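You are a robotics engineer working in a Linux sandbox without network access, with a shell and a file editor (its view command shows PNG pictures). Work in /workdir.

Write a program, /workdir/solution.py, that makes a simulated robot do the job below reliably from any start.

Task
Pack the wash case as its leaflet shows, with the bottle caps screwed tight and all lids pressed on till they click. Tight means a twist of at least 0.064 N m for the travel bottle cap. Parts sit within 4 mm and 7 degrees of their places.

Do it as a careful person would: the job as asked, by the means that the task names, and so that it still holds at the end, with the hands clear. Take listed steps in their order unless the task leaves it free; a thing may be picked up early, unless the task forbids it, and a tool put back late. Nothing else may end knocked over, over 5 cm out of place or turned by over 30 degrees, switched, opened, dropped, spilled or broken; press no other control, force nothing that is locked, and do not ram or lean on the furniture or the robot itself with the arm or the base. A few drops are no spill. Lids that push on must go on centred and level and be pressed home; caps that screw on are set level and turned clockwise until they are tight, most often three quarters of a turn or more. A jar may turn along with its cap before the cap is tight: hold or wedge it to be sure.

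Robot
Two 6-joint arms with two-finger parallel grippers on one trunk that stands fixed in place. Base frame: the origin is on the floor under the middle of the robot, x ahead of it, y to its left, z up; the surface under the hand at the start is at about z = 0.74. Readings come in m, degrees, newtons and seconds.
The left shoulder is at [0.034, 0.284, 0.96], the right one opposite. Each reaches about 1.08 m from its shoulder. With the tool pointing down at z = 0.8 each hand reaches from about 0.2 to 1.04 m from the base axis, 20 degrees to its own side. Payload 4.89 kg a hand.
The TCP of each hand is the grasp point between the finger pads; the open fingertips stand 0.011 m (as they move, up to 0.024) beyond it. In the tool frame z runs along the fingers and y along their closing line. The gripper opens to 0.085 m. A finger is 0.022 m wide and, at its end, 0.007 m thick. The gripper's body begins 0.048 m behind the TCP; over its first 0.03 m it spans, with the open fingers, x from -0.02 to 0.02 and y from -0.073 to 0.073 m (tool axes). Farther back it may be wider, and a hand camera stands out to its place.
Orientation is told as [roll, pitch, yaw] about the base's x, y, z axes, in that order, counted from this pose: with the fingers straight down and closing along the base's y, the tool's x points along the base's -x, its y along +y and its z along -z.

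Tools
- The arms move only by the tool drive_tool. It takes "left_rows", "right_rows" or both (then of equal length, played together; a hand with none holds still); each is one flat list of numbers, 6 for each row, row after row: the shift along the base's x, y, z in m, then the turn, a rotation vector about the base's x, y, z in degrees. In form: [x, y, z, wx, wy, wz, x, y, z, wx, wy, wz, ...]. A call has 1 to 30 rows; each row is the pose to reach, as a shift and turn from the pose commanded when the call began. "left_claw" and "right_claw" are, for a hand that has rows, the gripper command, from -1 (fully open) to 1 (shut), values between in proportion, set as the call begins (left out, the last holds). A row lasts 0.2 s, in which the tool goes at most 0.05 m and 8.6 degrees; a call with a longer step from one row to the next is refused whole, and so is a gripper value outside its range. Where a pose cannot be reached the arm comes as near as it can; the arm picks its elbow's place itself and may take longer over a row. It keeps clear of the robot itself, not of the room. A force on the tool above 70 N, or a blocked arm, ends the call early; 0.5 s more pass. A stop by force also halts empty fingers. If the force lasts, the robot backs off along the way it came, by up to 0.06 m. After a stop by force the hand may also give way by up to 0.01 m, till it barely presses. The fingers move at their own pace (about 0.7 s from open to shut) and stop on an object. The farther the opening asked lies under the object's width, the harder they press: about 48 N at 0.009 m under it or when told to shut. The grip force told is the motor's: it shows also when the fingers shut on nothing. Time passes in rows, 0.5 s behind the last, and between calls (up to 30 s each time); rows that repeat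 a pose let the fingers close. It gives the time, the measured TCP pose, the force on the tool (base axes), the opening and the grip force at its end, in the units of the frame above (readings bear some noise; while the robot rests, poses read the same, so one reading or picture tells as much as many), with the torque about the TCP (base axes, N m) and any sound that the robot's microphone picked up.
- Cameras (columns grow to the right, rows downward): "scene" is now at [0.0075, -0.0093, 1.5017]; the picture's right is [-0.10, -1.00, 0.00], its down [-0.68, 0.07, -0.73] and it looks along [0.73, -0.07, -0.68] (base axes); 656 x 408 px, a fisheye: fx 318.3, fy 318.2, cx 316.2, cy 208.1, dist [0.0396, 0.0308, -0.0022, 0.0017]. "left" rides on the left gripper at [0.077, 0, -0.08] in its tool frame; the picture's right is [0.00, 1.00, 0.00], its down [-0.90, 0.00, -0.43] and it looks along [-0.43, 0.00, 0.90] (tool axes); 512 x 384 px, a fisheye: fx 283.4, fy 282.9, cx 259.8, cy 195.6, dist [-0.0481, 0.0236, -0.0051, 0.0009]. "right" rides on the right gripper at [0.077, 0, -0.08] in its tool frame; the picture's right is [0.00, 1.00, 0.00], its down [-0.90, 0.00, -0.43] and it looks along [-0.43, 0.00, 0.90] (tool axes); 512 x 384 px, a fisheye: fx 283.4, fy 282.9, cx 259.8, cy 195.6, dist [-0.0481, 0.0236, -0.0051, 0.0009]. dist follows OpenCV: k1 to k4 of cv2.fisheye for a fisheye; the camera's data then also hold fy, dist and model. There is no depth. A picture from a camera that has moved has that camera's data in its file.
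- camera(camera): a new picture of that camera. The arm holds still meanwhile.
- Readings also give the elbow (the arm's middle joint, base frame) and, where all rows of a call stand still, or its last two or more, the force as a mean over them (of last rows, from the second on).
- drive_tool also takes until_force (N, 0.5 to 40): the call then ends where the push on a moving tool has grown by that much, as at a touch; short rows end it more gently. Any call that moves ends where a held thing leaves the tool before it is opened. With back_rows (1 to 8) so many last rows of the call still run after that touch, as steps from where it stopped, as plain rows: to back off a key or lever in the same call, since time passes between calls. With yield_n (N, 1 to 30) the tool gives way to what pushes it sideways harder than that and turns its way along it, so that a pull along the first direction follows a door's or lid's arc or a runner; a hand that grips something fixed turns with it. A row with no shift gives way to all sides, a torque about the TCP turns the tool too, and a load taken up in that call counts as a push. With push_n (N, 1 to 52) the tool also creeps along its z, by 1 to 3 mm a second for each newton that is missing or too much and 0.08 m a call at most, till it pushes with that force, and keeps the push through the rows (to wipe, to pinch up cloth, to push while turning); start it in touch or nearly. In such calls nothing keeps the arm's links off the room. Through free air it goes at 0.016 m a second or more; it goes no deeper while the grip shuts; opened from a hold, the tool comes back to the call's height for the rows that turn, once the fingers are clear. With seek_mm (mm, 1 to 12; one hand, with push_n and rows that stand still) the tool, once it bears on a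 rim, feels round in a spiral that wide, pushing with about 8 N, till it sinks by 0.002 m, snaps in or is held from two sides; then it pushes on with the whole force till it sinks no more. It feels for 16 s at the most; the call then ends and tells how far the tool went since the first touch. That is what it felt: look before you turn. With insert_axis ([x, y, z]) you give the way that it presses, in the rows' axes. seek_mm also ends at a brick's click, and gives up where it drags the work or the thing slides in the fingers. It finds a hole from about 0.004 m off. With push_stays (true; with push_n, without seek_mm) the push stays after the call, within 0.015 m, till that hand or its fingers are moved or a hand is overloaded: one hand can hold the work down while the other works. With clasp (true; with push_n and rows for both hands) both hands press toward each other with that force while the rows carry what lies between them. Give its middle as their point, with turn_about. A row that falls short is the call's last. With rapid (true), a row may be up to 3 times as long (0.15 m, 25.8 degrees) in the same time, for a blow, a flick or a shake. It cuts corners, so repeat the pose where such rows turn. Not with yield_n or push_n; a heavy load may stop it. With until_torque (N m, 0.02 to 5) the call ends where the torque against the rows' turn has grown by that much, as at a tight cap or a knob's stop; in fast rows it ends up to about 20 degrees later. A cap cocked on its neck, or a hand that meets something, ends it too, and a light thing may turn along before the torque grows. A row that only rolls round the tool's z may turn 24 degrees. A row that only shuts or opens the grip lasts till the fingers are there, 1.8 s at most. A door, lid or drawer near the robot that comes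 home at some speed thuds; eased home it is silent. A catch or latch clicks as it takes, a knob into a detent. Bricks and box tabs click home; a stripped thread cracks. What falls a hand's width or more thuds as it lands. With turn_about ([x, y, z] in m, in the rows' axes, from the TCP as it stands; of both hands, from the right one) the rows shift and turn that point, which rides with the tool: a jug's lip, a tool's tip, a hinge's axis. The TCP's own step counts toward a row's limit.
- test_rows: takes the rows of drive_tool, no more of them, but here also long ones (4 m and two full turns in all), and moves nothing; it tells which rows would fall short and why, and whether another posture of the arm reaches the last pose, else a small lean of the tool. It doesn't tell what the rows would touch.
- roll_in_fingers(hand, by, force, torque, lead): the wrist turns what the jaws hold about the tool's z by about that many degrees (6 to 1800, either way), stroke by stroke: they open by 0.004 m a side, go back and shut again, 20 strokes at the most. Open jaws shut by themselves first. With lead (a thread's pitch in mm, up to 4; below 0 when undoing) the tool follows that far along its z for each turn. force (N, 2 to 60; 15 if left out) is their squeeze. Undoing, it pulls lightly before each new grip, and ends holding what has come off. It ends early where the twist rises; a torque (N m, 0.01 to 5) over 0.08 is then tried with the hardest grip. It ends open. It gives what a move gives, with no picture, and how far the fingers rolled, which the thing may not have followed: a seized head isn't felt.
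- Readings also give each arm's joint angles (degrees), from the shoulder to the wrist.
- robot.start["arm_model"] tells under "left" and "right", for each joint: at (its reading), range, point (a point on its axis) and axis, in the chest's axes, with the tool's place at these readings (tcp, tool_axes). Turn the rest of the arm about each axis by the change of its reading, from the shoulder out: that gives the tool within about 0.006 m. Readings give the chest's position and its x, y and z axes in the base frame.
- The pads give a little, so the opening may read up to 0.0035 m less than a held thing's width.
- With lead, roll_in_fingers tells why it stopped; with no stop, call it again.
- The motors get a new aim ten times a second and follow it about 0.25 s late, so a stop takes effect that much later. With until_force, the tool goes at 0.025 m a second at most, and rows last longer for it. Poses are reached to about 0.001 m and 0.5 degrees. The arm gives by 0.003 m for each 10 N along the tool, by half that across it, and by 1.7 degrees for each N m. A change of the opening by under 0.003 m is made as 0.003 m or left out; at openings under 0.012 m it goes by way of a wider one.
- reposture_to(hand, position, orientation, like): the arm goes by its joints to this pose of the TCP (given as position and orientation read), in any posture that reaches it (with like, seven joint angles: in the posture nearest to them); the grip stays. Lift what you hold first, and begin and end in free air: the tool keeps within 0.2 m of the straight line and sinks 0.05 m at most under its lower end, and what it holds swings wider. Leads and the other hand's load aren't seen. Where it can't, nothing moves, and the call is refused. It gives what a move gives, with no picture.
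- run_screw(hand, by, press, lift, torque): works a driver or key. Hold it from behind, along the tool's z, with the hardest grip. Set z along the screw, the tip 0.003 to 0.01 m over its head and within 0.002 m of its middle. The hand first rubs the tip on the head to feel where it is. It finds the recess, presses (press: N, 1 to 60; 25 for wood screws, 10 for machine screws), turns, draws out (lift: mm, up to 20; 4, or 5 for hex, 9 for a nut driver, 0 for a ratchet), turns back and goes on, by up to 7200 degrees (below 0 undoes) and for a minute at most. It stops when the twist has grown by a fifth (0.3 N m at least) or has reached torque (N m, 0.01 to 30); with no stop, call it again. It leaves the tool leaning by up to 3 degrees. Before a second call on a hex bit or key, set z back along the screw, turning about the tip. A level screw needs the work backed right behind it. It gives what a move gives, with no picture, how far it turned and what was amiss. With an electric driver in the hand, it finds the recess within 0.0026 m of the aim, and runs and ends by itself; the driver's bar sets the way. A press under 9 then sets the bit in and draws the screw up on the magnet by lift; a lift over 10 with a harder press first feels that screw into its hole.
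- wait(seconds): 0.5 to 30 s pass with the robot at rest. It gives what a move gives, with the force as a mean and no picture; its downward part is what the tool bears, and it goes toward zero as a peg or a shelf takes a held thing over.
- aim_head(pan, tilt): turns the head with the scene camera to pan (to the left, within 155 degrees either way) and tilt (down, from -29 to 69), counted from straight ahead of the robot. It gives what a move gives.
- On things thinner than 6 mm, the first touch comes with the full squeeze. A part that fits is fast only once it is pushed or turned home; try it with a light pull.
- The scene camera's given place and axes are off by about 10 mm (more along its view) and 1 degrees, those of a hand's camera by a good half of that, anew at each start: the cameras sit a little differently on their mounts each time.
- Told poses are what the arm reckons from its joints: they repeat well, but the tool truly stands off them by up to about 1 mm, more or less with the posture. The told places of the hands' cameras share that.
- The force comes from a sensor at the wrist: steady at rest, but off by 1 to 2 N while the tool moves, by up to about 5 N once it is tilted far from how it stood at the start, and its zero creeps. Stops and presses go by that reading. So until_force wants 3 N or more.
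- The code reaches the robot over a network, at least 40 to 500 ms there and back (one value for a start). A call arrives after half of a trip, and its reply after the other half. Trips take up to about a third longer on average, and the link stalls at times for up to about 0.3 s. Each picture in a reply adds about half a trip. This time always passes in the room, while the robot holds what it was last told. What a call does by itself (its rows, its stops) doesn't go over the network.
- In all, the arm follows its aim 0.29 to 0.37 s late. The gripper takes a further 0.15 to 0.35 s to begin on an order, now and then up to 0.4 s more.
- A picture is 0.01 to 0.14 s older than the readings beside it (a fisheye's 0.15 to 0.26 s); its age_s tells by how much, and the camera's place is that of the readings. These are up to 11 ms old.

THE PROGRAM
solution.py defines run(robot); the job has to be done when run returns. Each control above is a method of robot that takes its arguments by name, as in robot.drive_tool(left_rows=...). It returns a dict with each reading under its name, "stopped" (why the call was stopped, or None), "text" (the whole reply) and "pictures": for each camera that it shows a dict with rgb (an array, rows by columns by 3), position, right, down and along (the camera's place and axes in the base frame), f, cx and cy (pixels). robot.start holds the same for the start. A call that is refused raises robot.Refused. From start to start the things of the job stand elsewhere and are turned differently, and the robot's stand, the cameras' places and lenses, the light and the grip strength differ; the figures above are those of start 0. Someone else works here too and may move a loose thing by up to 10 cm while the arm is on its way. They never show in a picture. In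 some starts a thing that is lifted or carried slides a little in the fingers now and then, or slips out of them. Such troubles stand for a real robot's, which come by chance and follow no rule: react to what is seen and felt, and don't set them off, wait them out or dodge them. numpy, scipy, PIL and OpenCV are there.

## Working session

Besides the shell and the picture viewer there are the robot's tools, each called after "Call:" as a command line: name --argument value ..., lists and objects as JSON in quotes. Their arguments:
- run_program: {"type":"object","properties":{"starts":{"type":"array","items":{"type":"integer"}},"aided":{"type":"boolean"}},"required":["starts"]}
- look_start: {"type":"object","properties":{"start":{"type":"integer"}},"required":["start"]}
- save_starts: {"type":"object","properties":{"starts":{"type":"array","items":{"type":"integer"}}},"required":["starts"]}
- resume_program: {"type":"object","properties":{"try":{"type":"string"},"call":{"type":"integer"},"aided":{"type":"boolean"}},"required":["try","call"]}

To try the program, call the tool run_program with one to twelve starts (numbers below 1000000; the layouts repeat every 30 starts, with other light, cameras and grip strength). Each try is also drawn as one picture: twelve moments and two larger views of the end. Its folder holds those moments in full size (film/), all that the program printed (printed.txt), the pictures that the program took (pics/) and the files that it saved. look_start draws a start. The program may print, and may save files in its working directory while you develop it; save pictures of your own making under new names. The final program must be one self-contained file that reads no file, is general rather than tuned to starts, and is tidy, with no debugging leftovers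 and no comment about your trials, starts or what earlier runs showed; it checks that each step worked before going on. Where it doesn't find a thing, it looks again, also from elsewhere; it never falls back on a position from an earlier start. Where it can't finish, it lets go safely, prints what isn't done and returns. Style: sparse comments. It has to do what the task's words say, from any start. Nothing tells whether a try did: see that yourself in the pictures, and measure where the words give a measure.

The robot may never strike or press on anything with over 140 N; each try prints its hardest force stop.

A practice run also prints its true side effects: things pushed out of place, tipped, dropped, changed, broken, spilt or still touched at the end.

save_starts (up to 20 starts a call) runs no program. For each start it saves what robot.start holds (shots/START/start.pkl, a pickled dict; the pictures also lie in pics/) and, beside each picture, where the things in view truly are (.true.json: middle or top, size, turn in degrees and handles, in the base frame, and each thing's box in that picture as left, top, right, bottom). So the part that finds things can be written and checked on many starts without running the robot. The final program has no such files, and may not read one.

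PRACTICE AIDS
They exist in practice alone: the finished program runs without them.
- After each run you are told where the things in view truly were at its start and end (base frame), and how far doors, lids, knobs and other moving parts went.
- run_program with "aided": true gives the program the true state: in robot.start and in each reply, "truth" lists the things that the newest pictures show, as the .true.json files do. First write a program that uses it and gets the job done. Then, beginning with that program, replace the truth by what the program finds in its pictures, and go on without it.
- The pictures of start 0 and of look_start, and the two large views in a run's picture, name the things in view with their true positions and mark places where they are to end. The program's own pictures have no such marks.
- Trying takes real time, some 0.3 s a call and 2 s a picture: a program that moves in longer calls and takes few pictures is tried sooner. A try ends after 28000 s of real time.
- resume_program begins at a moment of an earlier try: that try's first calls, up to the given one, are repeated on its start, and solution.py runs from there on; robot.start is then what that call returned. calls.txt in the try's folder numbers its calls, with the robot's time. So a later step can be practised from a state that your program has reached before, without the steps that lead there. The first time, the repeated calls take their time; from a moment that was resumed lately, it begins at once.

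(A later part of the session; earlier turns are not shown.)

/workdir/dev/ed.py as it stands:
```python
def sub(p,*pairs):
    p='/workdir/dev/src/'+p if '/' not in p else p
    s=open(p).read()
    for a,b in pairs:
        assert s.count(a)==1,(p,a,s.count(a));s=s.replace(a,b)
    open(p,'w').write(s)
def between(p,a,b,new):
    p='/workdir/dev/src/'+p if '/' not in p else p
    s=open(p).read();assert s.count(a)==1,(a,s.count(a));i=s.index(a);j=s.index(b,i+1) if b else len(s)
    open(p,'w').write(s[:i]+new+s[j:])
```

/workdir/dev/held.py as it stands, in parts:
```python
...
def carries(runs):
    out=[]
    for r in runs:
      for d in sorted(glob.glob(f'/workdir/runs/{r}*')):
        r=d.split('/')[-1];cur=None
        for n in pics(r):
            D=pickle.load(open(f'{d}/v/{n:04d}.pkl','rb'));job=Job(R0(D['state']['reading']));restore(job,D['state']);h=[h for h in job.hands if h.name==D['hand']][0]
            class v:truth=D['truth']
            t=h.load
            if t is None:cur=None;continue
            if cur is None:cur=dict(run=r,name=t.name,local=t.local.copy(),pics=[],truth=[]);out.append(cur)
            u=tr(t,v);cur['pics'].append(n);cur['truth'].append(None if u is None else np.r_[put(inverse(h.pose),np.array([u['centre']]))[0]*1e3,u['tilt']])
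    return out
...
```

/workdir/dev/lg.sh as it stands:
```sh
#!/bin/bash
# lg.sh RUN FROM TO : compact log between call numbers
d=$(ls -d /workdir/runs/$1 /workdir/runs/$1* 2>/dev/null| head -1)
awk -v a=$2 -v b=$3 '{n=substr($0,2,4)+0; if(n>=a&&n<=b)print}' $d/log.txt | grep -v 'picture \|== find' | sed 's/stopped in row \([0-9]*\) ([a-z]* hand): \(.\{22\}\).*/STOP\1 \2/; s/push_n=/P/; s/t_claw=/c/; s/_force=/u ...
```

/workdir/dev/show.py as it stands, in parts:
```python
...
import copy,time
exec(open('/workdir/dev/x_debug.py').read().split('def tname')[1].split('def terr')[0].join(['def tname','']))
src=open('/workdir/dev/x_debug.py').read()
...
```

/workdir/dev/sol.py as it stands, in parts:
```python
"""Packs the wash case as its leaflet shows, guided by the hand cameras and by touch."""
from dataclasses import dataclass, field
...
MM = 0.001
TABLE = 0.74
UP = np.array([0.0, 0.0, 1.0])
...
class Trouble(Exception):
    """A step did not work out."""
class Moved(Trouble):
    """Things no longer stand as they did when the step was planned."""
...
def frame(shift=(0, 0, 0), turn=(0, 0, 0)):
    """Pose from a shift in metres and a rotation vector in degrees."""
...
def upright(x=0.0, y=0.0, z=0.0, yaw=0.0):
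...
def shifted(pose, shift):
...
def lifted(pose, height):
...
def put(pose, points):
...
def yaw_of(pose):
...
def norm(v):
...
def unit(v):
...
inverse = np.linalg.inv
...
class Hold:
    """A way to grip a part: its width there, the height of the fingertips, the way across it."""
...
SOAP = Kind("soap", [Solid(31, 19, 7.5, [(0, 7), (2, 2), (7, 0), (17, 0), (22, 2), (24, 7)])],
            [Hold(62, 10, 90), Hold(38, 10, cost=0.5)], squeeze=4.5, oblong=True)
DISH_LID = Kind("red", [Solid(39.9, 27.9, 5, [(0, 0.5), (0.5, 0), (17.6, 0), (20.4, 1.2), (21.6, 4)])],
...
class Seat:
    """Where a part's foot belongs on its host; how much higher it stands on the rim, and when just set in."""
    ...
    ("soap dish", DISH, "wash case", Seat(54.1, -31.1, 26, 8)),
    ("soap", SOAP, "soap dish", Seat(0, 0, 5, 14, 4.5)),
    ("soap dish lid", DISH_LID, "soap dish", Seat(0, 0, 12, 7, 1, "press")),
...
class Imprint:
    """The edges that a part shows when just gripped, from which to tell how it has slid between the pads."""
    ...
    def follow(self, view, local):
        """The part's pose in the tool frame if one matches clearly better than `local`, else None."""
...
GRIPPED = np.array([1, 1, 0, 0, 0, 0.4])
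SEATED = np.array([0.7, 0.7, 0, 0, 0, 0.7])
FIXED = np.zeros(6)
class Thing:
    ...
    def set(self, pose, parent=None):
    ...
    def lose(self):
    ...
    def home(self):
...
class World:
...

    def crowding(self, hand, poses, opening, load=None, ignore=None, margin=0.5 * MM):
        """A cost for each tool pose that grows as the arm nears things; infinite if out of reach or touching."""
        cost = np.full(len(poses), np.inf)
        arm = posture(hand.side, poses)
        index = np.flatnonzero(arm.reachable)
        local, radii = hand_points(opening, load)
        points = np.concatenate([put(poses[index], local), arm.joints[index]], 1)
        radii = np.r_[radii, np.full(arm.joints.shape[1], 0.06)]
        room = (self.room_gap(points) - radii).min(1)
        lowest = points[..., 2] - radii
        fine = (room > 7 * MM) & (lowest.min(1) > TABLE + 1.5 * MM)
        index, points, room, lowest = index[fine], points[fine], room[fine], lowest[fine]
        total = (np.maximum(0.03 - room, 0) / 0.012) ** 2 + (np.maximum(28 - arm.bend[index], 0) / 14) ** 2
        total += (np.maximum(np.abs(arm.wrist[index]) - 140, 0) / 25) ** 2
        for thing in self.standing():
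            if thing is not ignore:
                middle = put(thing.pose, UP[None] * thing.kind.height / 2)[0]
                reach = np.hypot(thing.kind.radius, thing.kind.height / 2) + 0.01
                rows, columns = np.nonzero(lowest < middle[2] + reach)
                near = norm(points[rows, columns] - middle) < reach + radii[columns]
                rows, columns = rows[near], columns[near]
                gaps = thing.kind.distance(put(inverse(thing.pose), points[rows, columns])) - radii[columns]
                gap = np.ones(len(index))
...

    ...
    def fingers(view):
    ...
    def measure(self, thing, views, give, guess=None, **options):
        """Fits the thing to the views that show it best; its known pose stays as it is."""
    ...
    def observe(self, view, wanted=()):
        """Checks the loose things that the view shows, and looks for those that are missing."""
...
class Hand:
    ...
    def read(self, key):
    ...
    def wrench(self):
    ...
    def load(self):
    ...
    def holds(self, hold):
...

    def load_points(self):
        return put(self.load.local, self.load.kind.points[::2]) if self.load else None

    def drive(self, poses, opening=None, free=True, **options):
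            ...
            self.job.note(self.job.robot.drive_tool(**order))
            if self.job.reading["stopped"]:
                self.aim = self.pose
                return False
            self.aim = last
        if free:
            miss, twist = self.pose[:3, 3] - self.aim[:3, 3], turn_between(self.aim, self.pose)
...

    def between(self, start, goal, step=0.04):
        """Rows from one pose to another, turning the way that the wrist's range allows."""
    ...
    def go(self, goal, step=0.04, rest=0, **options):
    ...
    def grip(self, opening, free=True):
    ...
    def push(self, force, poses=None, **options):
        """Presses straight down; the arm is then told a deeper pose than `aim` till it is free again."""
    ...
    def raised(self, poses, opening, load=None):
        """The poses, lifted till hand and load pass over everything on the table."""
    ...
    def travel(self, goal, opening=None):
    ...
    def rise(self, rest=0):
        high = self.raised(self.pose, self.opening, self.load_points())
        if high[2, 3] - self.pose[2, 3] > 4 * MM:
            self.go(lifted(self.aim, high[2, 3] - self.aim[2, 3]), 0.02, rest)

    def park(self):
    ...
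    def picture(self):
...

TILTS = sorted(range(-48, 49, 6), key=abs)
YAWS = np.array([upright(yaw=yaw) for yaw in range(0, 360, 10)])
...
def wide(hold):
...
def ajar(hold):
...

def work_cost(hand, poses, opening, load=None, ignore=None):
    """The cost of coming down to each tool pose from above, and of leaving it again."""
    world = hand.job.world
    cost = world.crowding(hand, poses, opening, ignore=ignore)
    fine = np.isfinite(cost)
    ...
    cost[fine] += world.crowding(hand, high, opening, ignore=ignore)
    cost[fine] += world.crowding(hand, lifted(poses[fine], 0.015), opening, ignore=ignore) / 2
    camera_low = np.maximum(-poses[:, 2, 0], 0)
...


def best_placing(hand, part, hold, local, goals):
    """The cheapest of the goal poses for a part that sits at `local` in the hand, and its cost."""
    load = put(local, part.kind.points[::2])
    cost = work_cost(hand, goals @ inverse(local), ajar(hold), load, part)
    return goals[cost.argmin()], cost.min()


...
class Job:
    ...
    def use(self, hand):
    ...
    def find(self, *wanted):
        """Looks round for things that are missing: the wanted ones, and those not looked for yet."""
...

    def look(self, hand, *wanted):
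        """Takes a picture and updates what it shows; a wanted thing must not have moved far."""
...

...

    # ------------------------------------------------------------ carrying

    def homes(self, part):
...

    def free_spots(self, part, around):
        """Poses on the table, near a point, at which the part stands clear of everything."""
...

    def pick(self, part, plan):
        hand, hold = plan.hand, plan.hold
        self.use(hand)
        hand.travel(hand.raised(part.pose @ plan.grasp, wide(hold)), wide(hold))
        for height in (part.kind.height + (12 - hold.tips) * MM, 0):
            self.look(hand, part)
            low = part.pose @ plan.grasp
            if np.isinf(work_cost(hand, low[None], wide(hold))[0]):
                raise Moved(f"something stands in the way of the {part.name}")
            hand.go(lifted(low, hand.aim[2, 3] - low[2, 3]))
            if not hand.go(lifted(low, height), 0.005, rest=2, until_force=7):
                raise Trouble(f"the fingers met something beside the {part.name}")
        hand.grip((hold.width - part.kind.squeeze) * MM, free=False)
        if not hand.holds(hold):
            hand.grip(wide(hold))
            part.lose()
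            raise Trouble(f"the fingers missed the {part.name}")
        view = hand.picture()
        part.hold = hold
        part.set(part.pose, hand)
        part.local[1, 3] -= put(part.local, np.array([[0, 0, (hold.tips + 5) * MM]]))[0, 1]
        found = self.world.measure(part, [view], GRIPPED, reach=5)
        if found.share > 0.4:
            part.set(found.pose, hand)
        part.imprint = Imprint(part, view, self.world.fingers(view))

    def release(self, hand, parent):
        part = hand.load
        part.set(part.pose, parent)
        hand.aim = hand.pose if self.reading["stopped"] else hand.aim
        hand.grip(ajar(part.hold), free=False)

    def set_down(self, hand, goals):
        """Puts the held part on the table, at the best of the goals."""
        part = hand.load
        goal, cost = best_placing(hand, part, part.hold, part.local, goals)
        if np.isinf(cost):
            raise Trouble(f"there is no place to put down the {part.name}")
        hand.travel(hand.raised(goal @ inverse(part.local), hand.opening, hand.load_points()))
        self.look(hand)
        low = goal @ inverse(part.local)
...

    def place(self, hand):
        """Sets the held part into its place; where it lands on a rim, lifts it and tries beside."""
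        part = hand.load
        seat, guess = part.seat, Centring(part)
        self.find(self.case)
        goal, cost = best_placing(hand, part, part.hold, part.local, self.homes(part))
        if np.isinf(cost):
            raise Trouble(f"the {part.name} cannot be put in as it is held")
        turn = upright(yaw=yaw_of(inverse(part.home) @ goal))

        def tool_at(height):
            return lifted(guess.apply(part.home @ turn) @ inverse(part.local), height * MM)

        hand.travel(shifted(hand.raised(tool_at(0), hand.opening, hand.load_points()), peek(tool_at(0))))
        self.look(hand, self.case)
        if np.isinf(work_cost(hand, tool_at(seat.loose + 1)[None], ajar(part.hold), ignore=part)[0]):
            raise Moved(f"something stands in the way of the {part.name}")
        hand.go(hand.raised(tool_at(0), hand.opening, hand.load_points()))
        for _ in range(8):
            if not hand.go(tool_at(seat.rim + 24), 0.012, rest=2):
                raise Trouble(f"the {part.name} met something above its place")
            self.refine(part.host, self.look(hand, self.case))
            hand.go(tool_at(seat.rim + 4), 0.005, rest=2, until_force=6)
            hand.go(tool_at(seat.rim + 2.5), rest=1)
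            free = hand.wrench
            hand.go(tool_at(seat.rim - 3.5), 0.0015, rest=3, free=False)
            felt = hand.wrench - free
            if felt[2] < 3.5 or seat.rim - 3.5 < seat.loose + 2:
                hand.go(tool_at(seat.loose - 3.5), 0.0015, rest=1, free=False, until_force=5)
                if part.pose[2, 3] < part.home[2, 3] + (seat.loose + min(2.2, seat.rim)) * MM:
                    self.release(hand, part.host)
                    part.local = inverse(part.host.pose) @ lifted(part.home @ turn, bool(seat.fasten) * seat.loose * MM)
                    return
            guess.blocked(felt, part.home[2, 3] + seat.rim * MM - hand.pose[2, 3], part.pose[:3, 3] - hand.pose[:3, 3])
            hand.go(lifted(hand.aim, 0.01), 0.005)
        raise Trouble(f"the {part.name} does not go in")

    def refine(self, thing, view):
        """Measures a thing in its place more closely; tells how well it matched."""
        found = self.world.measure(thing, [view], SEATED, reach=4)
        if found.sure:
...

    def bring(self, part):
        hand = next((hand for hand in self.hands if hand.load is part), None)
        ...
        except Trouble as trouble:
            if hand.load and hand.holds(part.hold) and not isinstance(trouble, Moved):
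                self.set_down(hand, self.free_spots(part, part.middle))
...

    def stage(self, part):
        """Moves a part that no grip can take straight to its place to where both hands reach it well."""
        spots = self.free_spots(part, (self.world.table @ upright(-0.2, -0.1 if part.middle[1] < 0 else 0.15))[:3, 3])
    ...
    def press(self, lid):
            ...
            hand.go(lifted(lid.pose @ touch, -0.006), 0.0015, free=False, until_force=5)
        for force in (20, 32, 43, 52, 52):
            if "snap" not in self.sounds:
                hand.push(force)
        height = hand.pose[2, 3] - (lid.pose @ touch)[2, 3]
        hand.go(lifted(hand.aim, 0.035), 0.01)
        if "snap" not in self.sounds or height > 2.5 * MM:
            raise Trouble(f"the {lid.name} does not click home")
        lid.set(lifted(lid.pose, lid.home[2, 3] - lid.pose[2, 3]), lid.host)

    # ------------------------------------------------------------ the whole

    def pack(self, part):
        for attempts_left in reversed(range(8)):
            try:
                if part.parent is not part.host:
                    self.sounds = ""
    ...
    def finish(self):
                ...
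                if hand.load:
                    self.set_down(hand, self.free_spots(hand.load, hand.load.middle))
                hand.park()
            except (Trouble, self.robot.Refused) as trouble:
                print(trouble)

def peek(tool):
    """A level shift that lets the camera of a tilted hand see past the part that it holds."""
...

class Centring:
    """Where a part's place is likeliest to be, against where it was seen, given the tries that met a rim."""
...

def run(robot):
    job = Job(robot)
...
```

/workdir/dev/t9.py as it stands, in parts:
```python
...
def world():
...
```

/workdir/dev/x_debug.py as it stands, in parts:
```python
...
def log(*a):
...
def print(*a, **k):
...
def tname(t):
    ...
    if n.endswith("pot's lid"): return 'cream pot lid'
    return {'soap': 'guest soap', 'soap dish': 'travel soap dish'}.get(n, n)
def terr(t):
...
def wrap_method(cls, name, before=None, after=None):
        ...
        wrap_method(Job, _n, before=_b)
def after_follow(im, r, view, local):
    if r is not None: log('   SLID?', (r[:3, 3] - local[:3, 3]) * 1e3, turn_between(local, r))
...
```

```bash
cd /workdir/dev; grep -h "give1.0" ../runs/022_start3/log.txt | cut -c1-130; echo; grep -h -i "left the" ../runs/0{19,20,22}*/log.txt | cut -c1-330; echo; cat > endoff.py <<'EOF'
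import sys,glob,pickle,numpy as np
from sol import *
np.set_printoptions(precision=1,suppress=True,linewidth=200)
for d in sorted(sum((glob.glob(f'/workdir/runs/{r}*') for r in sys.argv[1:]),[])):
    try: T=pickle.load(open(d+'/end_truth.pkl','rb'))
    except Exception: continue
    c=[u for u in T if u['name']=='wash case'][0];C=upright(*c['centre'][:2],TABLE,c['yaw']);o=[]
    for n in('travel soap dish','guest soap'):
        u=[u for u in T if u['name']==n]
        if u:o.append(f"{n} {(put(inverse(C),np.array([u[0]['centre']]))[0]*1e3-(54.1,-31.1,0))} {(u[0]['yaw']-c['yaw']+90)%180-90:.1f}")
    print(d.split('/')[-1],*o)
EOF
python3 endoff.py 019 020 022; python3 -c "
import pickle;T=pickle.load(open('/workdir/runs/019_start0/end_truth.pkl','rb'));print([u for u in T if u['name'] in('guest soap','wash case')])"; cat t11.py
```

```text
[  37   71.1]    fit shampoo bottle give1.0 61/62=0.91 move [-0.16  0.05  0.  ] [0. 0. 0.]
[  59  109.2]    fit shower gel bottle give1.0 62/63=0.91 move [0.69 0.21 0.  ] [0. 0. 0.]
[  81  146.8]    fit conditioner bottle give1.0 55/61=0.83 move [0.06 0.23 0.  ] [0. 0. 0.]
[ 103  189.2]    fit shampoo bottle's cap give1.0 49/49=0.91 move [-0.03  0.15  0.  ] [0. 0. 0.]
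[ 147  290.0]    fit shower gel bottle's cap give1.0 49/56=0.80 move [ 0.22 -0.26  0.  ] [0. 0. 0.]
[ 191  392.9]    fit conditioner bottle's cap give1.0 51/53=0.88 move [ 0.04 -0.21  0.  ] [0. 0. 0.]
[ 237  497.9]    fit toothbrush tube give1.0 22/57=0.35 move [ 0.64 -0.06  0.  ] [-0.  0. -0.]
[ 260  547.7]    fit day cream pot give1.0 46/57=0.74 move [0.13 0.88 0.  ] [0. 0. 0.]
[ 282  583.8]    fit night cream pot give1.0 58/63=0.85 move [0.03 0.19 0.  ] [-0.  0.  0.]
[ 304  620.7]    fit day cream pot's lid give1.0 59/60=0.91 move [-0.8  0.   0. ] [0. 0. 0.]
[ 334  674.4]    fit night cream pot's lid give1.0 62/63=0.91 move [0.22 0.23 0.  ] [0. 0. 0.]
[ 363  726.0]    fit soap dish give1.0 60/72=0.78 move [0.27 0.59 0.  ] [-0.   -0.   -0.01]
[ 380  758.1]    fit soap dish give1.0 60/72=0.78 move [0.05 0.6  0.  ] [-0.   -0.   -0.09]
[ 397  790.2]    fit soap dish give1.0 64/72=0.83 move [-0.38  0.64  0.  ] [-0.   -0.   -0.25]
[ 412  822.5]    fit soap dish give1.0 43/76=0.53 move [-0.42  0.39  0.  ] [-0.    0.   -0.02]
[ 434  860.1]    fit soap give1.0 65/65=0.93 move [-0.75  0.    0.  ] [ 0.    0.   -0.02]
[ 456  899.7]    fit soap dish lid give1.0 42/75=0.53 move [ 0.15 -0.07  0.  ] [ 0.   0.  -0.2]
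[ 526 1020.5]    fit soap dish lid give1.0 61/75=0.76 move [-0.26  0.25  0.  ] [-0.    0.   -0.07]
[ 583 1118.0]    fit wash case lid give1.0 12/45=0.24 move [ 0.28 -0.56  0.  ] [-0.   -0.    0.03]

[ 398  790.2]   l n7 d[  0.     0.   129.07] w[0. 0. 0.]  -> p [666.3 -91.8 865.8] o [-0.1 12.   0.1] F [-0.3  0.1 -0.9] T [-0.06, -0.01, -0.05] g66.0/0 stopped in row 6 (left hand): the held thing left the tool; the commanded pose is now the measured one stopped in row 6 (left hand): the held thing left the tool; the commanded 

020_start1 travel soap dish [-0.2 -0.8 35. ] 0.0 guest soap [-0.2 -0.8 43. ] -2.0
020_start2 travel soap dish [-0.1 -0.6 35. ] 0.0 guest soap [-0.4  1.6 43. ] 1.0
020_start3 travel soap dish [ -31.7 -169.2    9. ] -15.0 guest soap [ 113.1 -140.3   12. ] -69.0
020_start4 travel soap dish [-1.2 -0.8 35. ] 0.0 guest soap [-1.1  0.2 43. ] -1.0
020_start6 travel soap dish [-0.1  0.1 35. ] 0.0 guest soap [ 0.9 -0.9 43. ] 0.0
020_start7 travel soap dish [ 1.4  1.1 35. ] 0.0 guest soap [ 1.5  0.1 43. ] -1.0
020_start8 travel soap dish [ 0.7  1.  35. ] 0.0 guest soap [-0.5  1.8 43. ] -1.0
022_start3 travel soap dish [-0.3  1.1 35. ] 0.0 guest soap [ 0.3  3.  43. ] 0.0
# planner on all layouts from the truth
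from t9 import *
from fake import Fake
from reach import things
tables=pickle.load(open('tables.pkl','rb'))
def setup(n):
    job=Job(Fake(n));w=job.world;P=job.robot.start['pictures'];V=[View(p) for p in P.values()]
    w.table=shifted(find_table(V),(.012,0,0));w.leaflet=find_leaflet(V,w.table)
    T=list(things(n))
    for t in w.things:
        u=[u for u in T if u['name']==tname(t)][0];T.remove(u);t.set(upright(*u['centre'][:2],TABLE,u['yaw']))
    return job
if __name__=='__main__':
  for n in map(int,sys.argv[1:]):
    job=setup(n);s='';t0=time.time()
    for part in job.parts:
        p=plan_transfer(job.hands,part,job.homes(part))
        if p is None:s+=f' {part.name}:NONE'
        else:
            s+=f" {p.hand.name[0]}{tool_angles(p.grasp)[1]:.0f}({p.cost:.0f})"
            for h in job.hands:h.parked=h is not p.hand
        part.set(lifted(part.home,part.seat.loose*MM*bool(part.seat.fasten)),part.host)
        if part.seat.fasten=='screw':
            q=plan_stroke(job.hands,part);s+='[NONE]' if q is None else f"[{q[0].name[0]}{tool_angles(q[1])[1]:.0f}:{q[2]}]"
        if part.seat.fasten=='press':
            q=plan_press(job.hands,part);s+='[NONE]' if q is None else f"[{q[0].name[0]}{tool_angles(q[1])[1]:.0f}]"
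        part.set(part.home,part.host)
    print(n,s.replace('-0(','0(').replace('-0:','0:').replace('-0]','0]'),round(time.time()-t0))Traceback (most recent call last):
  File "<string>", line 2, in <module>
    import pickle;T=pickle.load(open('/workdir/runs/019_start0/end_truth.pkl','rb'));print([u for u in T if u['name'] in('guest soap','wash case')])
                                ~~~~^^^^^^^^^^^^^^^^^^^^^^^^^^^^^^^^^^^^^^^^^^^^^^^
FileNotFoundError: [Errno 2] No such file or directory: '/workdir/runs/019_start0/end_truth.pkl'
```

```bash
cd /workdir/dev; python3 show.py 022_start3 237 412 456 583; ./lg.sh 022_start3 226 250 | cut -c1-180 | grep -i "errs\|fit"; ./lg.sh 022_start3 425 447 | cut -c1-180
```

```text
230 errs wash case:[-1.33 0.28 0. 0.24] day cream pot:[-3.33 0.9 -0.1]
233 errs wash case:[-1.33 0.28 0. 0.24] day cream pot:[-3.33 0.9 -0.1]
237 fit toothbrush tube give1.0 22/57=0.35 move [0.64 -0.06 0.] [-0. 0. -0.]
241 fit wash case give6 132/132=0.96 move [1.64 0.02 0.] [0. 0. 0.24]
241 errs wash case:[0.31 0.29 0. 0.48] toothbrush tube:[0.25 0.69 -0.49] day cream pot:[-3.33 0.9 -0.1]
244 fit wash case give6 77/95=0.77 move [-0.46 -0.3 0.] [0. 0. 0.12]
244 errs wash case:[-0.16 -0.01 0. 0.6] toothbrush tube:[-0.63 -0.29 -0.29] day cream pot:[-3.33 0.9 -0.1]
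244 fit wash case give0.7 78/95=0.78 move [0. -0. 0.] [0. 0. -0.]
425 fit wash case give6 101/104=0.93 move [-0.03 -0.17 0.] [0. 0. 0.]
425 errs wash case:[-0.6 -0.32 0. 0.44]
425 fit soap dish give0.7 56/59=0.88 move [0.46 0.37 0.] [0. 0. 0.15]
425 ######## pack soap cpu 26
425 == pick soap right Hold(width=62, tips=10, yaw=90, aside=0.0, cost=0.0) angles [90. 0. 0.] cost 1.1
426 r n16 d[-85.38 -145.57 0.82] w[-0.11 0.04 111.46] c-0.788 -> p [696.4 -240.5 882.] o [0. 0.3 128.1] F [1.3 -0.3 -0.7] T [0.08, 0.19, -0.04] g75.7/0 
427 errs wash case:[-0.6 -0.32 0. 0.44]
428 r n1 d[-1.58 1.1 0.] w[0.07 0.06 0.08] -> p [694.9 -239.5 882.1] o [0. 0.3 128.1] F [1.8 0.1 -0.4] T [0.02, 0.24, -0.03] g75.7/0 
429 r n20 d[0.04 -0.01 -87.71] w[0.07 0.06 0.04] uf7 -> p [695.1 -239.5 794.4] o [0. -0.2 128.1] F [0.5 -0.4 -0.3] T [0.06, 0.06, -0.02] g75.7/0 
430 errs wash case:[-0.6 -0.32 0. 0.44] soap dish lid:[-2.24 -3.83 -0.2 1.28]
431 r n1 d[-0.16 -0.52 0.] w[-0.05 -0.04 0.03] -> p [695. -240.6 794.5] o [0. -0.2 128.1] F [0.4 -0.1 -0.5] T [0.02, 0.05, -0.05] g75.7/0 
432 r n8 d[-0.03 0.17 -25.96] w[-0.05 -0.04 0.03] uf7 -> p [695.2 -240.3 768.5] o [0. -0.2 128.1] F [0.6 -0.8 -0.4] T [0.15, 0.07, -0.01] g75.7/0 
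433 r n5 d[0. 0. 0.] w[0. 0. 0.] c-0.353 -> p [695.2 -240.3 768.7] o [0. -0.2 128.1] F [0.8 -0.6 -0.1] T [0.09, 0.15, 0.0] g61.9/24 
434 fit soap give1.0 65/65=0.93 move [-0.75 0. 0.] [0. 0. -0.02]
434 == place right
435 r n7 d[0. 0. 128.17] w[0. 0. -0.] -> p [694.9 -240.2 896.8] o [0. -0.2 128.1] F [1. -0.6 -1.8] T [0.12, 0.15, -0.04] g61.9/23 
436 r n16 d[100.72 148.69 -0.03] w[0.11 -0.03 -111.65] -> p [795.4 -91. 896.6] o [0. -0.2 16.8] F [0.3 -1. -0.9] T [0.16, 0.02, -0.05] g61.9/24 
437 fit wash case give6 85/87=0.92 move [0.26 0.28 0.] [0. 0. -0.07]
437 errs wash case:[-0.34 -0.04 0. 0.37] soap:[0.05 0.81 -0.1 -0.11] soap dish lid:[-2.24 -3.83 -0.2 1.28]
438 r n1 d[0.27 0.17 0.03] w[0. -0. -0.16] -> p [795.4 -91.1 896.7] o [0. -0.2 16.8] F [0.4 -1. -1.2] T [0.15, 0.04, -0.05] g61.9/24 
439 r n7 d[0.14 -0.02 -59.] w[-0. 0. -0.11] -> p [796. -91.3 837.5] o [0. -0.2 16.3] F [1. -0.5 -1.] T [0.09, 0.13, -0.04] g61.9/24 
440 fit wash case give6 85/89=0.90 move [-0.06 0.07 0.] [0. 0. 0.13]
440 errs wash case:[-0.4 0.03 0. 0.5] soap:[-0.34 0.5 -0.2 0.39] soap dish lid:[-2.24 -3.83 -0.2 1.28]
440 fit soap dish give0.7 12/22=0.44 move [-0.17 0.26 0.] [0. 0. -0.05]
441 r n6 d[0.04 0.08 -19.94] w[0. -0. 0.17] uf6 -> p [795.9 -91.1 817.3] o [0. -0.2 16.3] F [0.7 -0.9 -0.9] T [0.15, 0.08, -0.02] g61.9/24 
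442 r n2 d[0.01 -0.01 -1.38] w[0. -0. 0.08] -> p [796.1 -91.2 816.3] o [0. -0.2 16.8] F [1.4 -0.1 -0.8] T [0.03, 0.17, -0.02] g61.9/24 
443 r n8 d[-0.05 0.02 -6.03] w[-0. 0. -0.07] -> p [795.9 -91.3 810.7] o [0. -0.2 16.8] F [0.9 -0.4 -0.7] T [0.07, 0.13, 0.0] g61.9/24 
444 r n8 d[0. 0. -9.5] w[0. -0. -0.] uf5 -> p [796. -91. 803.4] o [0. -0.2 16.8] F [0.8 -0.5 0.9] T [0.09, 0.12, -0.05] g61.9/24 STOP8 the force on the tool 
445 r n5 d[0. 0. 0.] w[0. 0. 0.] c-0.565 -> p [796. -91. 803.4] o [0. -0.2 16.8] F [0.8 -0.4 0.1] T [0.07, 0.12, -0.04] g67.1/0 
446 r n7 d[0. 0. 81.83] w[0. 0. 0.] -> p [795.9 -91.1 884.9] o [0. -0.2 16.8] F [1.3 -0.3 -1.2] T [0.07, 0.18, -0.05] g67.1/0 
447 fit wash case give6 100/103=0.93 move [0.2 -0.16 0.] [0. 0. -0.1]
447 errs wash case:[-0.2 -0.13 0. 0.4] soap dish lid:[-2.24 -3.83 -0.2 1.28]
447 fit soap give0.7 74/90=0.78 move [0.99 -0.49 0.] [0. 0. -0.33]
447 ######## pack soap dish lid cpu 27
447 == pick soap dish lid right Hold(width=80, tips=10, yaw=90, aside=19, cost=0.6333333333333333) angles [-90. 12. 0.] cost 5.2
```

View /workdir/pics/m.png

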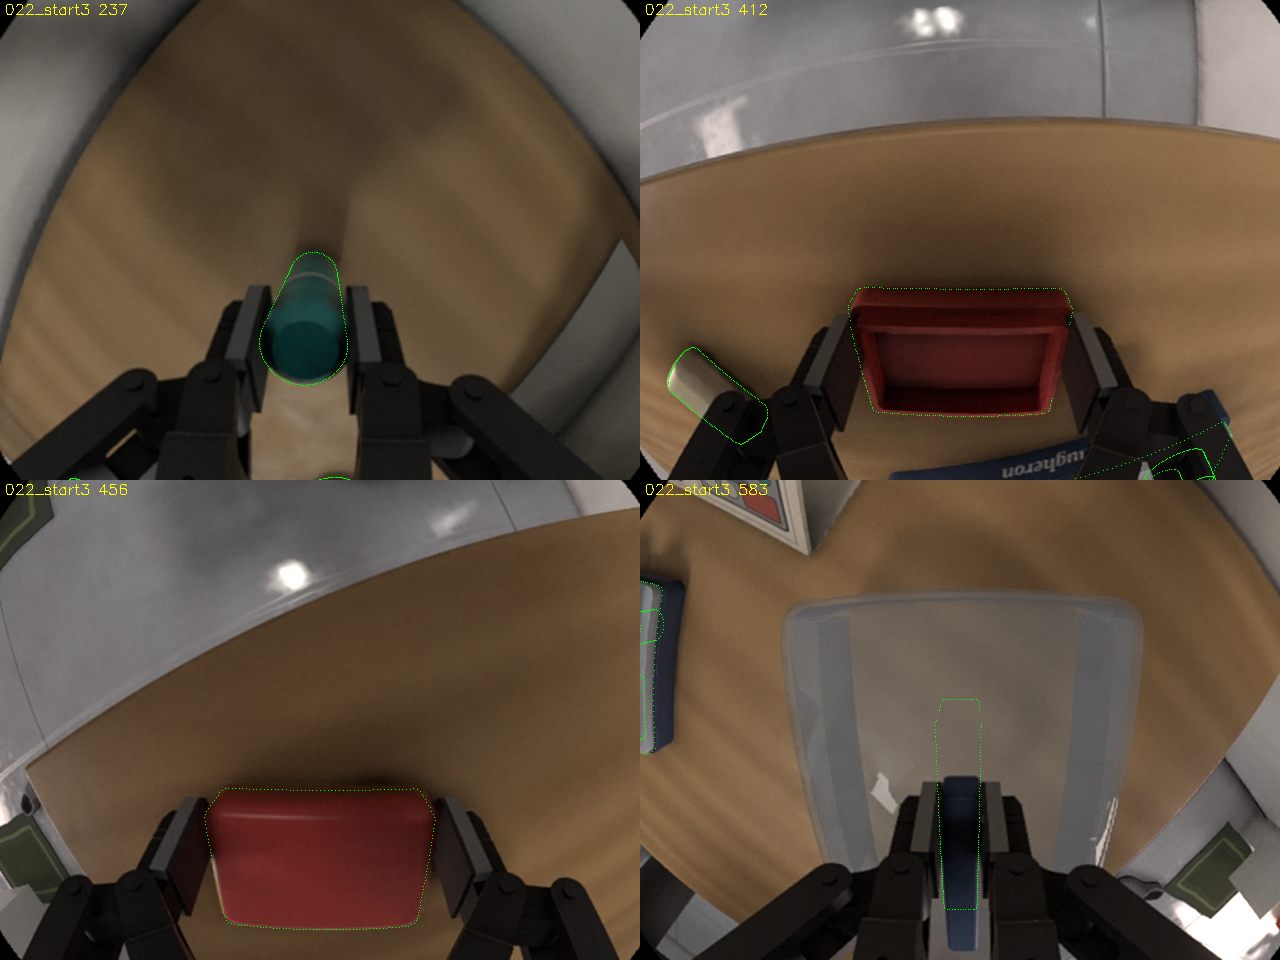

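```bash
cd /workdir/dev; python3 - <<'EOF'
from ed import *
sub('20_parts.py',
 ('[Hold(62, 10, 90), Hold(38, 10, cost=0.5)]','[Hold(62, 11, 90), Hold(38, 11, cost=0.5)]'),
 ('Seat(0, 0, 5, 14, 4.5)','Seat(0, 0, 5, 14, 3.5)'))
sub('45_world.py',
 ('ignore=None, margin=0.5 * MM):','ignore=None, margin=MM):'))
sub('50_hand.py',
 ('''    def load_points(self):''','''    def check_grip(self):
        part = self.load
        if part and not self.holds(part.hold):
            part.lose()
            raise Trouble(f"the {part.name} slipped out of the fingers")

    def load_points(self):'''),
 ('''            if self.job.reading["stopped"]:
                self.aim = self.pose
                return False
            self.aim = last
''','''            self.aim = self.pose if self.job.reading["stopped"] else last
            self.check_grip()
            if self.job.reading["stopped"]:
                return False
'''),
 ('''        if high[2, 3] - self.pose[2, 3] > 4 * MM:
            self.go(lifted(self.aim, high[2, 3] - self.aim[2, 3]), 0.02, rest)
''','''        goal = lifted(self.aim, high[2, 3] - self.aim[2, 3])
        if high[2, 3] - self.pose[2, 3] > 4 * MM and not self.go(goal, 0.02, rest):
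            raise Trouble(f"the {self.name} hand was stopped on its way up")
'''))
sub('55_plan.py',
 ('def work_cost(hand, poses, opening, load=None, ignore=None):','def work_cost(hand, poses, opening, load=None, ignore=None, margin=MM):'),
 ('cost = world.crowding(hand, poses, opening, ignore=ignore)','cost = world.crowding(hand, poses, opening, ignore=ignore, margin=margin)'),
 ('lifted(poses[fine], 0.015), opening, ignore=ignore) / 2','lifted(poses[fine], 0.015), opening, ignore=ignore, margin=margin) / 2'),
 ('def best_placing(hand, part, hold, local, goals):','def best_placing(hand, part, hold, local, goals, margin=MM):'),
 ('ajar(hold), load, part)','ajar(hold), load, part, margin)'),
 ('TILTS = sorted(','# A step is planned with a gap round the fingers; it is given up only if they would cut in by this much.\nLEEWAY = -MM\nTILTS = sorted('))
between('60_job.py','    def look(self, hand, *wanted):','    # ------------------------------------------------------------ carrying','''    def look(self, hand, *wanted, within=0.012):
        """Takes a picture and updates what it shows; a wanted thing must still be about where it was."""
        before = [put(thing.pose, thing.kind.points) for thing in wanted]
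        view = hand.picture()
        if hand.load:
            self.follow_slide(hand, view)
        self.world.observe(view, wanted)
        for thing, points in zip(wanted, before):
            if thing.pose is None or norm(put(thing.pose, thing.kind.points) - points).max() > within:
                raise Moved(f"the {thing.name} has moved")
        return view

    def follow_slide(self, hand, view):
        part = hand.load
        slid = part.imprint.follow(view, part.local)
        if slid is not None:
            before, after = (self.world.measure(part, [view], FIXED, hand.pose @ local, reach=2, lenient=True)
                             for local in (part.local, slid))
            if after.share > before.share:
                part.local = slid

    def refine(self, thing, view):
        """Measures a thing in its place more closely; tells how well it matched."""
        found = self.world.measure(thing, [view], SEATED, reach=4)
        if found.sure:
            thing.set(found.pose, thing.parent)
        return found

''')
between('60_job.py','    def pick(self, part, plan):','    def set_down(','''    def pick(self, part, plan):
        hand, hold = plan.hand, plan.hold
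        self.use(hand)
        hand.travel(hand.raised(part.pose @ plan.grasp, wide(hold)), wide(hold))
        for height in (part.kind.height + (12 - hold.tips) * MM, 0):
            self.look(hand, part)
            low = part.pose @ plan.grasp
            if np.isinf(work_cost(hand, low[None], wide(hold), margin=LEEWAY)[0]):
                raise Moved(f"something stands in the way of the {part.name}")
            hand.go(lifted(low, hand.aim[2, 3] - low[2, 3]))
            if not hand.go(lifted(low, height), 0.005, rest=2, until_force=7):
                raise Trouble(f"the fingers met something beside the {part.name}")
        pose = part.pose
        self.look(hand, part, within=0.005)
        part.set(pose, part.parent)
        hand.grip((hold.width - part.kind.squeeze) * MM, free=False)
        if not hand.holds(hold) or not self.take_over(hand, part, hold):
            hand.grip(wide(hold))
            part.lose()
            raise Trouble(f"the fingers did not take the {part.name} as meant")

    def take_over(self, hand, part, hold):
        """Measures how the part sits in the shut fingers; tells whether that is about as planned."""
        view = hand.picture()
        part.hold = hold
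        part.set(part.pose, hand)
        part.local[1, 3] -= put(part.local, np.array([[0, 0, (hold.tips + 5) * MM]]))[0, 1]
        across = unit(hand.pose[:3, 0] * (1, 1, 0))
        found = self.world.measure(part, [view], GRIPPED, reach=5)
        others = [self.world.measure(part, [view], GRIPPED, shifted(part.pose, off * across), reach=5, lenient=True)
                  for off in np.arange(-42, 43, 3) * MM if abs(off) > 4 * MM]
        if max(other.share for other in others) > max(found.share + 0.05, 0.4):
            part.set(part.pose)
            return False
        if found.share > 0.4:
            part.set(found.pose, hand)
        part.imprint = Imprint(part, view, self.world.fingers(view))
        return True

    def release(self, hand, parent):
        part = hand.load
        part.set(part.pose, parent)
        hand.grip(ajar(part.hold), free=False)

''')
sub('60_job.py',
 ('''        goal, cost = best_placing(hand, part, part.hold, part.local, goals)
''','''        goal, cost = best_placing(hand, part, part.hold, part.local, goals, LEEWAY)
'''))
between('60_job.py','    def place(self, hand):','    def bring(self, part):','''    def place(self, hand):
        """Sets the held part into its place; where it lands on a rim, tries beside, or with a corner first."""
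        part = hand.load
        seat, centring = part.seat, Centring(part)
        self.find(self.case)
        goal, cost = best_placing(hand, part, part.hold, part.local, self.homes(part), LEEWAY)
        if np.isinf(cost):
            raise Trouble(f"the {part.name} cannot be put in as it is held")
        turn = upright(yaw=yaw_of(inverse(part.home) @ goal))

        def tool_at(offset):
            return part.home @ turn @ offset @ inverse(part.local)

        def crowding(offsets):
            return self.world.crowding(hand, tool_at(offsets), hand.opening, margin=LEEWAY).sum()

        straight = lifted(np.tile(np.eye(4), (3, 1, 1)), np.array([seat.rim + 2.5, seat.rim - 3.5, seat.loose - 3.5]) * MM)
        high = hand.raised(tool_at(straight[0]), hand.opening, hand.load_points())
        hand.travel(shifted(high, peek(high)))
        self.look(hand, self.case)
        if np.isinf(crowding(lifted(straight[:1], (seat.loose - seat.rim) * MM))):
            raise Moved(f"something stands in the way of the {part.name}")
        hand.go(hand.raised(tool_at(straight[0]), hand.opening, hand.load_points()))
        corners = sorted((way for way in corner_ways(part) if np.isfinite(crowding(way[:-1]))), key=crowding)
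        for attempt in range(12):
            if not hand.go(tool_at(lifted(straight[0], 0.02)), 0.012, rest=2):
                raise Trouble(f"the {part.name} met something above its place")
            self.refine(part.host, self.look(hand, self.case))
            if corners and attempt % 3:
                corners.append(corners.pop(0))
                self.lower(hand, tool_at(corners[-1]))
            else:
                felt = self.lower(hand, shifted(tool_at(straight), centring.best))
                centring.blocked(felt, part.home[2, 3] + seat.rim * MM - hand.pose[2, 3],
                                 part.pose[:3, 3] - hand.pose[:3, 3])
            if part.pose[2, 3] < part.home[2, 3] + (seat.loose + 2.2) * MM:
                self.release(hand, part.host)
                part.set(lifted(part.home @ turn, bool(seat.fasten) * seat.loose * MM), part.host)
                return
            hand.go(lifted(hand.aim, 0.01), 0.005)
        raise Trouble(f"the {part.name} does not go in")

    def lower(self, hand, way):
        """Takes the held part past a rim and, if nothing bears it there, on down; gives what it felt at the rim."""
        entry, *passing, bottom = way
        if not hand.go(lifted(entry, 1.5 * MM), 0.005, rest=2, until_force=6):
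            return np.zeros(6)
        hand.go(entry, rest=1)
        free = hand.wrench
        for pose in passing:
            hand.go(pose, 0.0015, rest=3, free=False)
        felt = hand.wrench - free
        if felt[2] < 3.5:
            hand.go(bottom, 0.0015, rest=1, free=False, until_force=5)
        return felt

''')
sub('60_job.py',
 ('''        """Moves a part that no grip can take straight to its place to where both hands reach it well."""''',
  '''        """Puts a part where both hands reach it well, to be taken from there."""'''),
 ('''        for force in (20, 32, 43, 52, 52):
            if "snap" not in self.sounds:
                hand.push(force)
        height = hand.pose[2, 3] - (lid.pose @ touch)[2, 3]
        hand.go(lifted(hand.aim, 0.035), 0.01)
        if "snap" not in self.sounds or height > 2.5 * MM:
            raise Trouble(f"the {lid.name} does not click home")
        lid.set(lifted(lid.pose, lid.home[2, 3] - lid.pose[2, 3]), lid.host)
''','''        height = hand.pose[2, 3] - (lid.pose @ touch)[2, 3]
        for force in (20, 32, 43, 52, 52):
            if "snap" not in self.sounds and height < 3.5 * MM:
                hand.push(force)
                height = hand.pose[2, 3] - (lid.pose @ touch)[2, 3]
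        hand.go(lifted(hand.aim, 0.035), 0.01)
        if "snap" not in self.sounds or height > 2.5 * MM:
            print(f"the {lid.name} does not click home; taking it off again")
            lid.set(lifted(lid.pose, max(height, 0)), lid.host)
            self.stage(lid)
        lid.set(lifted(lid.pose, lid.home[2, 3] - lid.pose[2, 3]), lid.host)
'''),
 ('''                    self.set_down(hand, self.free_spots(hand.load, hand.load.middle))
                hand.park()''','''                    self.set_down(hand, self.free_spots(hand.load, hand.load.middle))
                elif hand.opening > 5 * MM and hand.read("grasp_force") > 6:
                    hand.grip(hand.opening + 8 * MM)
                hand.park()'''),
 ('if hand.load and hand.holds(part.hold) and not isinstance','if hand.load and not isinstance'))
between('60_job.py','class Centring:','def run(robot):','''def corner_ways(part):
    """For each corner of an oblong part, its poses against its place as it goes in with that corner first.

    The corner dips past the rim with room to spare and is drawn up against it; then the part is levelled.
    """
    seat, half = part.seat, part.kind.points[:, :2].max(0)
    spare = 1 if seat.fasten else -1
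    steps = ((seat.rim + 2.5, 2.5, 4.5), (seat.rim - 2.5, 2.5, 4.5), (seat.rim - 2.5, -1.3, 4.5),
             (seat.rim - 3.5, -1.3, 0), (seat.loose - 3.5, -0.9, 0))
    for signs in np.array([(1, 1), (-1, -1), (1, -1), (-1, 1)] * part.kind.oblong):
        corner, tip = np.r_[signs * half, 0], np.degrees(np.cross(UP, np.r_[signs / (2 * half), 0]))
        yield np.array([frame(corner + MM * np.r_[signs * spare * out, height], MM * rise * tip) @ frame(-corner)
                        for height, out, rise in steps])


class Centring:
    """Where a part's place is likeliest to be, against where it was seen, given the tries that met a rim."""

    def __init__(self, part):
        steps = np.arange(-3, 3.1, 0.25) * MM
        self.offsets = np.stack(np.meshgrid(steps, steps, [0.0]), -1).reshape(-1, 3)
        self.belief = (1 + (norm(self.offsets) / (0.8 * MM)) ** 2) ** -2.0
        self.covers = bool(part.seat.fasten)

    @property
    def best(self):
        return self.offsets[self.belief.argmax()]

    def blocked(self, wrench, rim_height, foot):
        force, torque = wrench[:3], wrench[3:]
        away = self.offsets - self.best
        self.belief *= 1 - 0.92 * np.exp(-(norm(away) / (0.75 * MM)) ** 4)
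        if force[2] > 3:
            contact = (np.array([-torque[1], torque[0]]) + rim_height * force[:2]) / force[2] - foot[:2]
            towards = contact / max(norm(contact), 0.012) * (1 if self.covers else -1)
            self.belief *= 1 + 0.75 * unit(away[:, :2]) @ towards


''')
sub('/workdir/dev/x_debug.py',
 ("def after_follow(","""def after_lower(job, r, hand, way):
    p = hand.load
    log(f'   LOWER {p.name} {"corner" if len(way) > 3 else "straight"} felt', r[:3], 'height', round((p.pose[2, 3] - p.home[2, 3]) * 1e3 - p.seat.loose, 1))
wrap_method(Job, 'lower', after=after_lower)
def after_follow("""))
EOF
echo '{}' > cfg.json; ./build.sh x_debug.py; cat > ins.py <<'EOF'
# summary of insertion tries per placing
import sys,re,glob
for d in sorted(sum((glob.glob(f'/workdir/runs/{r}*') for r in sys.argv[1:]),[])):
    out=[];cur=None
    for l in open(d+'/log.txt'):
        if '######## pack' in l:name=l.split('pack ')[1].split(' cpu')[0];cur=[name,int(l[1:5]),''];out.append(cur)
        if cur and 'LOWER' in l:cur[2]+='c' if ' corner ' in l else 's'
        if cur and '== pick' in l and cur[2]:cur[2]+='|'
    print(d.split('/')[-1],' '.join(f"{n.replace(' bottle','').replace(' cream','')}@{c}:{k}" for n,c,k in out if k!='s'))
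EOF
nproc; (seq 0 29 | xargs -n 4 -P 8 timeout 550 python3 t11.py) 2>&1 | sort -n | grep "NONE\|Error"; python3 -m pyflakes sol.py
```

```text
2
5  r18(2) l24(4) l6(0) l6(0)[l0:320] l6(0)[l0:320] l0(0)[l0:320] l0(0) l0(0) l18(3) l0(0)[l0] l0(0)[l0] l12(5) r0(2) r12(5)[r0] wash case lid:NONE[r6] 14
17  l24(3) l24(4) l12(1) l30(7)[r0:320] r0(1)[r0:330] l24(4)[r0:330] l6(0) day cream pot:NONE r-6(2) r24(3)[r6] r6(1)[r-6] r-12(7) r-12(4) r18(8)[r-12] r18(2)[r6] 18
20  l18(2) shower gel bottle:NONE l6(0) l18(2)[r0:330] l6(0)[r0:330] l0(0)[l0:330] l0(0) l30(5) l6(1) l12(1)[l12] l0(0)[l0] l12(5) l0(1) r12(5)[r0] r0(1)[r0] 15
python3.13: No module named pyflakes
```

Call:
run_program --starts '[3]' --aided true

```text
start 3: the program ran to its end; ended at 422 s after 209 calls; force stops 0; side effects: none; picture: runs/025_start3/film.png
truly, at the start (base frame, m): wash case middle [0.809, -0.029, 0.757], turned -73.0 degrees; shampoo bottle middle [0.646, 0.126, 0.781], turned 119.0 degrees; shower gel bottle middle [0.73, 0.286, 0.781], turned 105.0 degrees; conditioner bottle middle [0.712, 0.207, 0.781], turned 98.0 degrees; day cream pot middle [0.647, 0.023, 0.754], turned 118.0 degrees; night cream pot middle [0.623, 0.194, 0.754], turned 80.0 degrees; toothbrush tube middle [0.997, 0.371, 0.789], turned -5.0 degrees; travel soap dish middle [0.626, -0.11, 0.749], turned -88.0 degrees; guest soap middle [0.696, -0.24, 0.752], turned -142.0 degrees; travel bottle cap middle [0.805, 0.38, 0.75], turned -39.0 degrees; travel bottle cap middle [0.825, 0.152, 0.75], turned -102.0 degrees; travel bottle cap middle [0.888, 0.148, 0.75], turned -163.0 degrees; cream pot lid middle [0.873, 0.248, 0.748], turned -118.0 degrees; cream pot lid middle [0.663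, 0.398, 0.748], turned 160.0 degrees; soap dish lid middle [0.659, -0.402, 0.751], turned -114.0 degrees; wash case lid middle [0.941, -0.347, 0.797], turned 37.0 degrees
truly, at the end (base frame, m): wash case middle [0.809, -0.029, 0.757], turned -73.0 degrees; shampoo bottle middle [0.047, 0.198, 0.064], turned 21.0 degrees; shower gel bottle middle [0.73, 0.286, 0.781], turned 105.0 degrees; conditioner bottle middle [0.712, 0.207, 0.781], turned 98.0 degrees; day cream pot middle [0.647, 0.023, 0.754], turned 118.0 degrees; night cream pot middle [0.623, 0.194, 0.754], turned 80.0 degrees; toothbrush tube middle [0.997, 0.371, 0.789], turned -5.0 degrees; travel soap dish middle [0.626, -0.11, 0.749], turned -88.0 degrees; guest soap middle [0.696, -0.24, 0.752], turned -142.0 degrees; travel bottle cap middle [0.805, 0.38, 0.75], turned -39.0 degrees; travel bottle cap middle [0.825, 0.152, 0.75], turned -102.0 degrees; travel bottle cap middle [0.888, 0.148, 0.75], turned -163.0 degrees; cream pot lid middle [0.873, 0.248, 0.748], turned -118.0 degrees; cream pot lid middle [0.663, 0.398, 0.748], turned 160.0 degrees; soap dish lid middle [0.659, -0.402, 0.751], turned -114.0 degrees; wash case lid middle [0.941, -0.347, 0.797], turned 37.0 degrees
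[40] the shampoo bottle slipped out of the fingers; trying again
[63] the shampoo bottle is not to be found; trying again
[87] the shampoo bottle is not to be found; trying again
[111] the shampoo bottle is not to be found; trying again
[135] the shampoo bottle is not to be found; trying again
[159] the shampoo bottle is not to be found; trying again
[183] the shampoo bottle is not to be found; trying again
[207] the shampoo bottle is not to be found; giving up
[207] Stopped: the shampoo bottle is not to be found.
[208] Not done: shampoo bottle, shower gel bottle, conditioner bottle, shampoo bottle's cap, shower gel bottle's cap, conditioner bottle's cap, toothbrush tube, day cream pot, night cream pot, day cream pot's lid, night cream pot's lid, soap dish, soap, soap dish lid, wash case lid.
time 421.8 calls 208 cpu 17 VERDICT BAD shampoo bottle:[-771.2  146.6 -725.5] shower gel bottle:[-103.4  284.4   -8.5] conditioner bottle:[-136.7  255.3   -8.5] shampoo bottle's cap:[  6.8 100.6 -78.2] caps []
```

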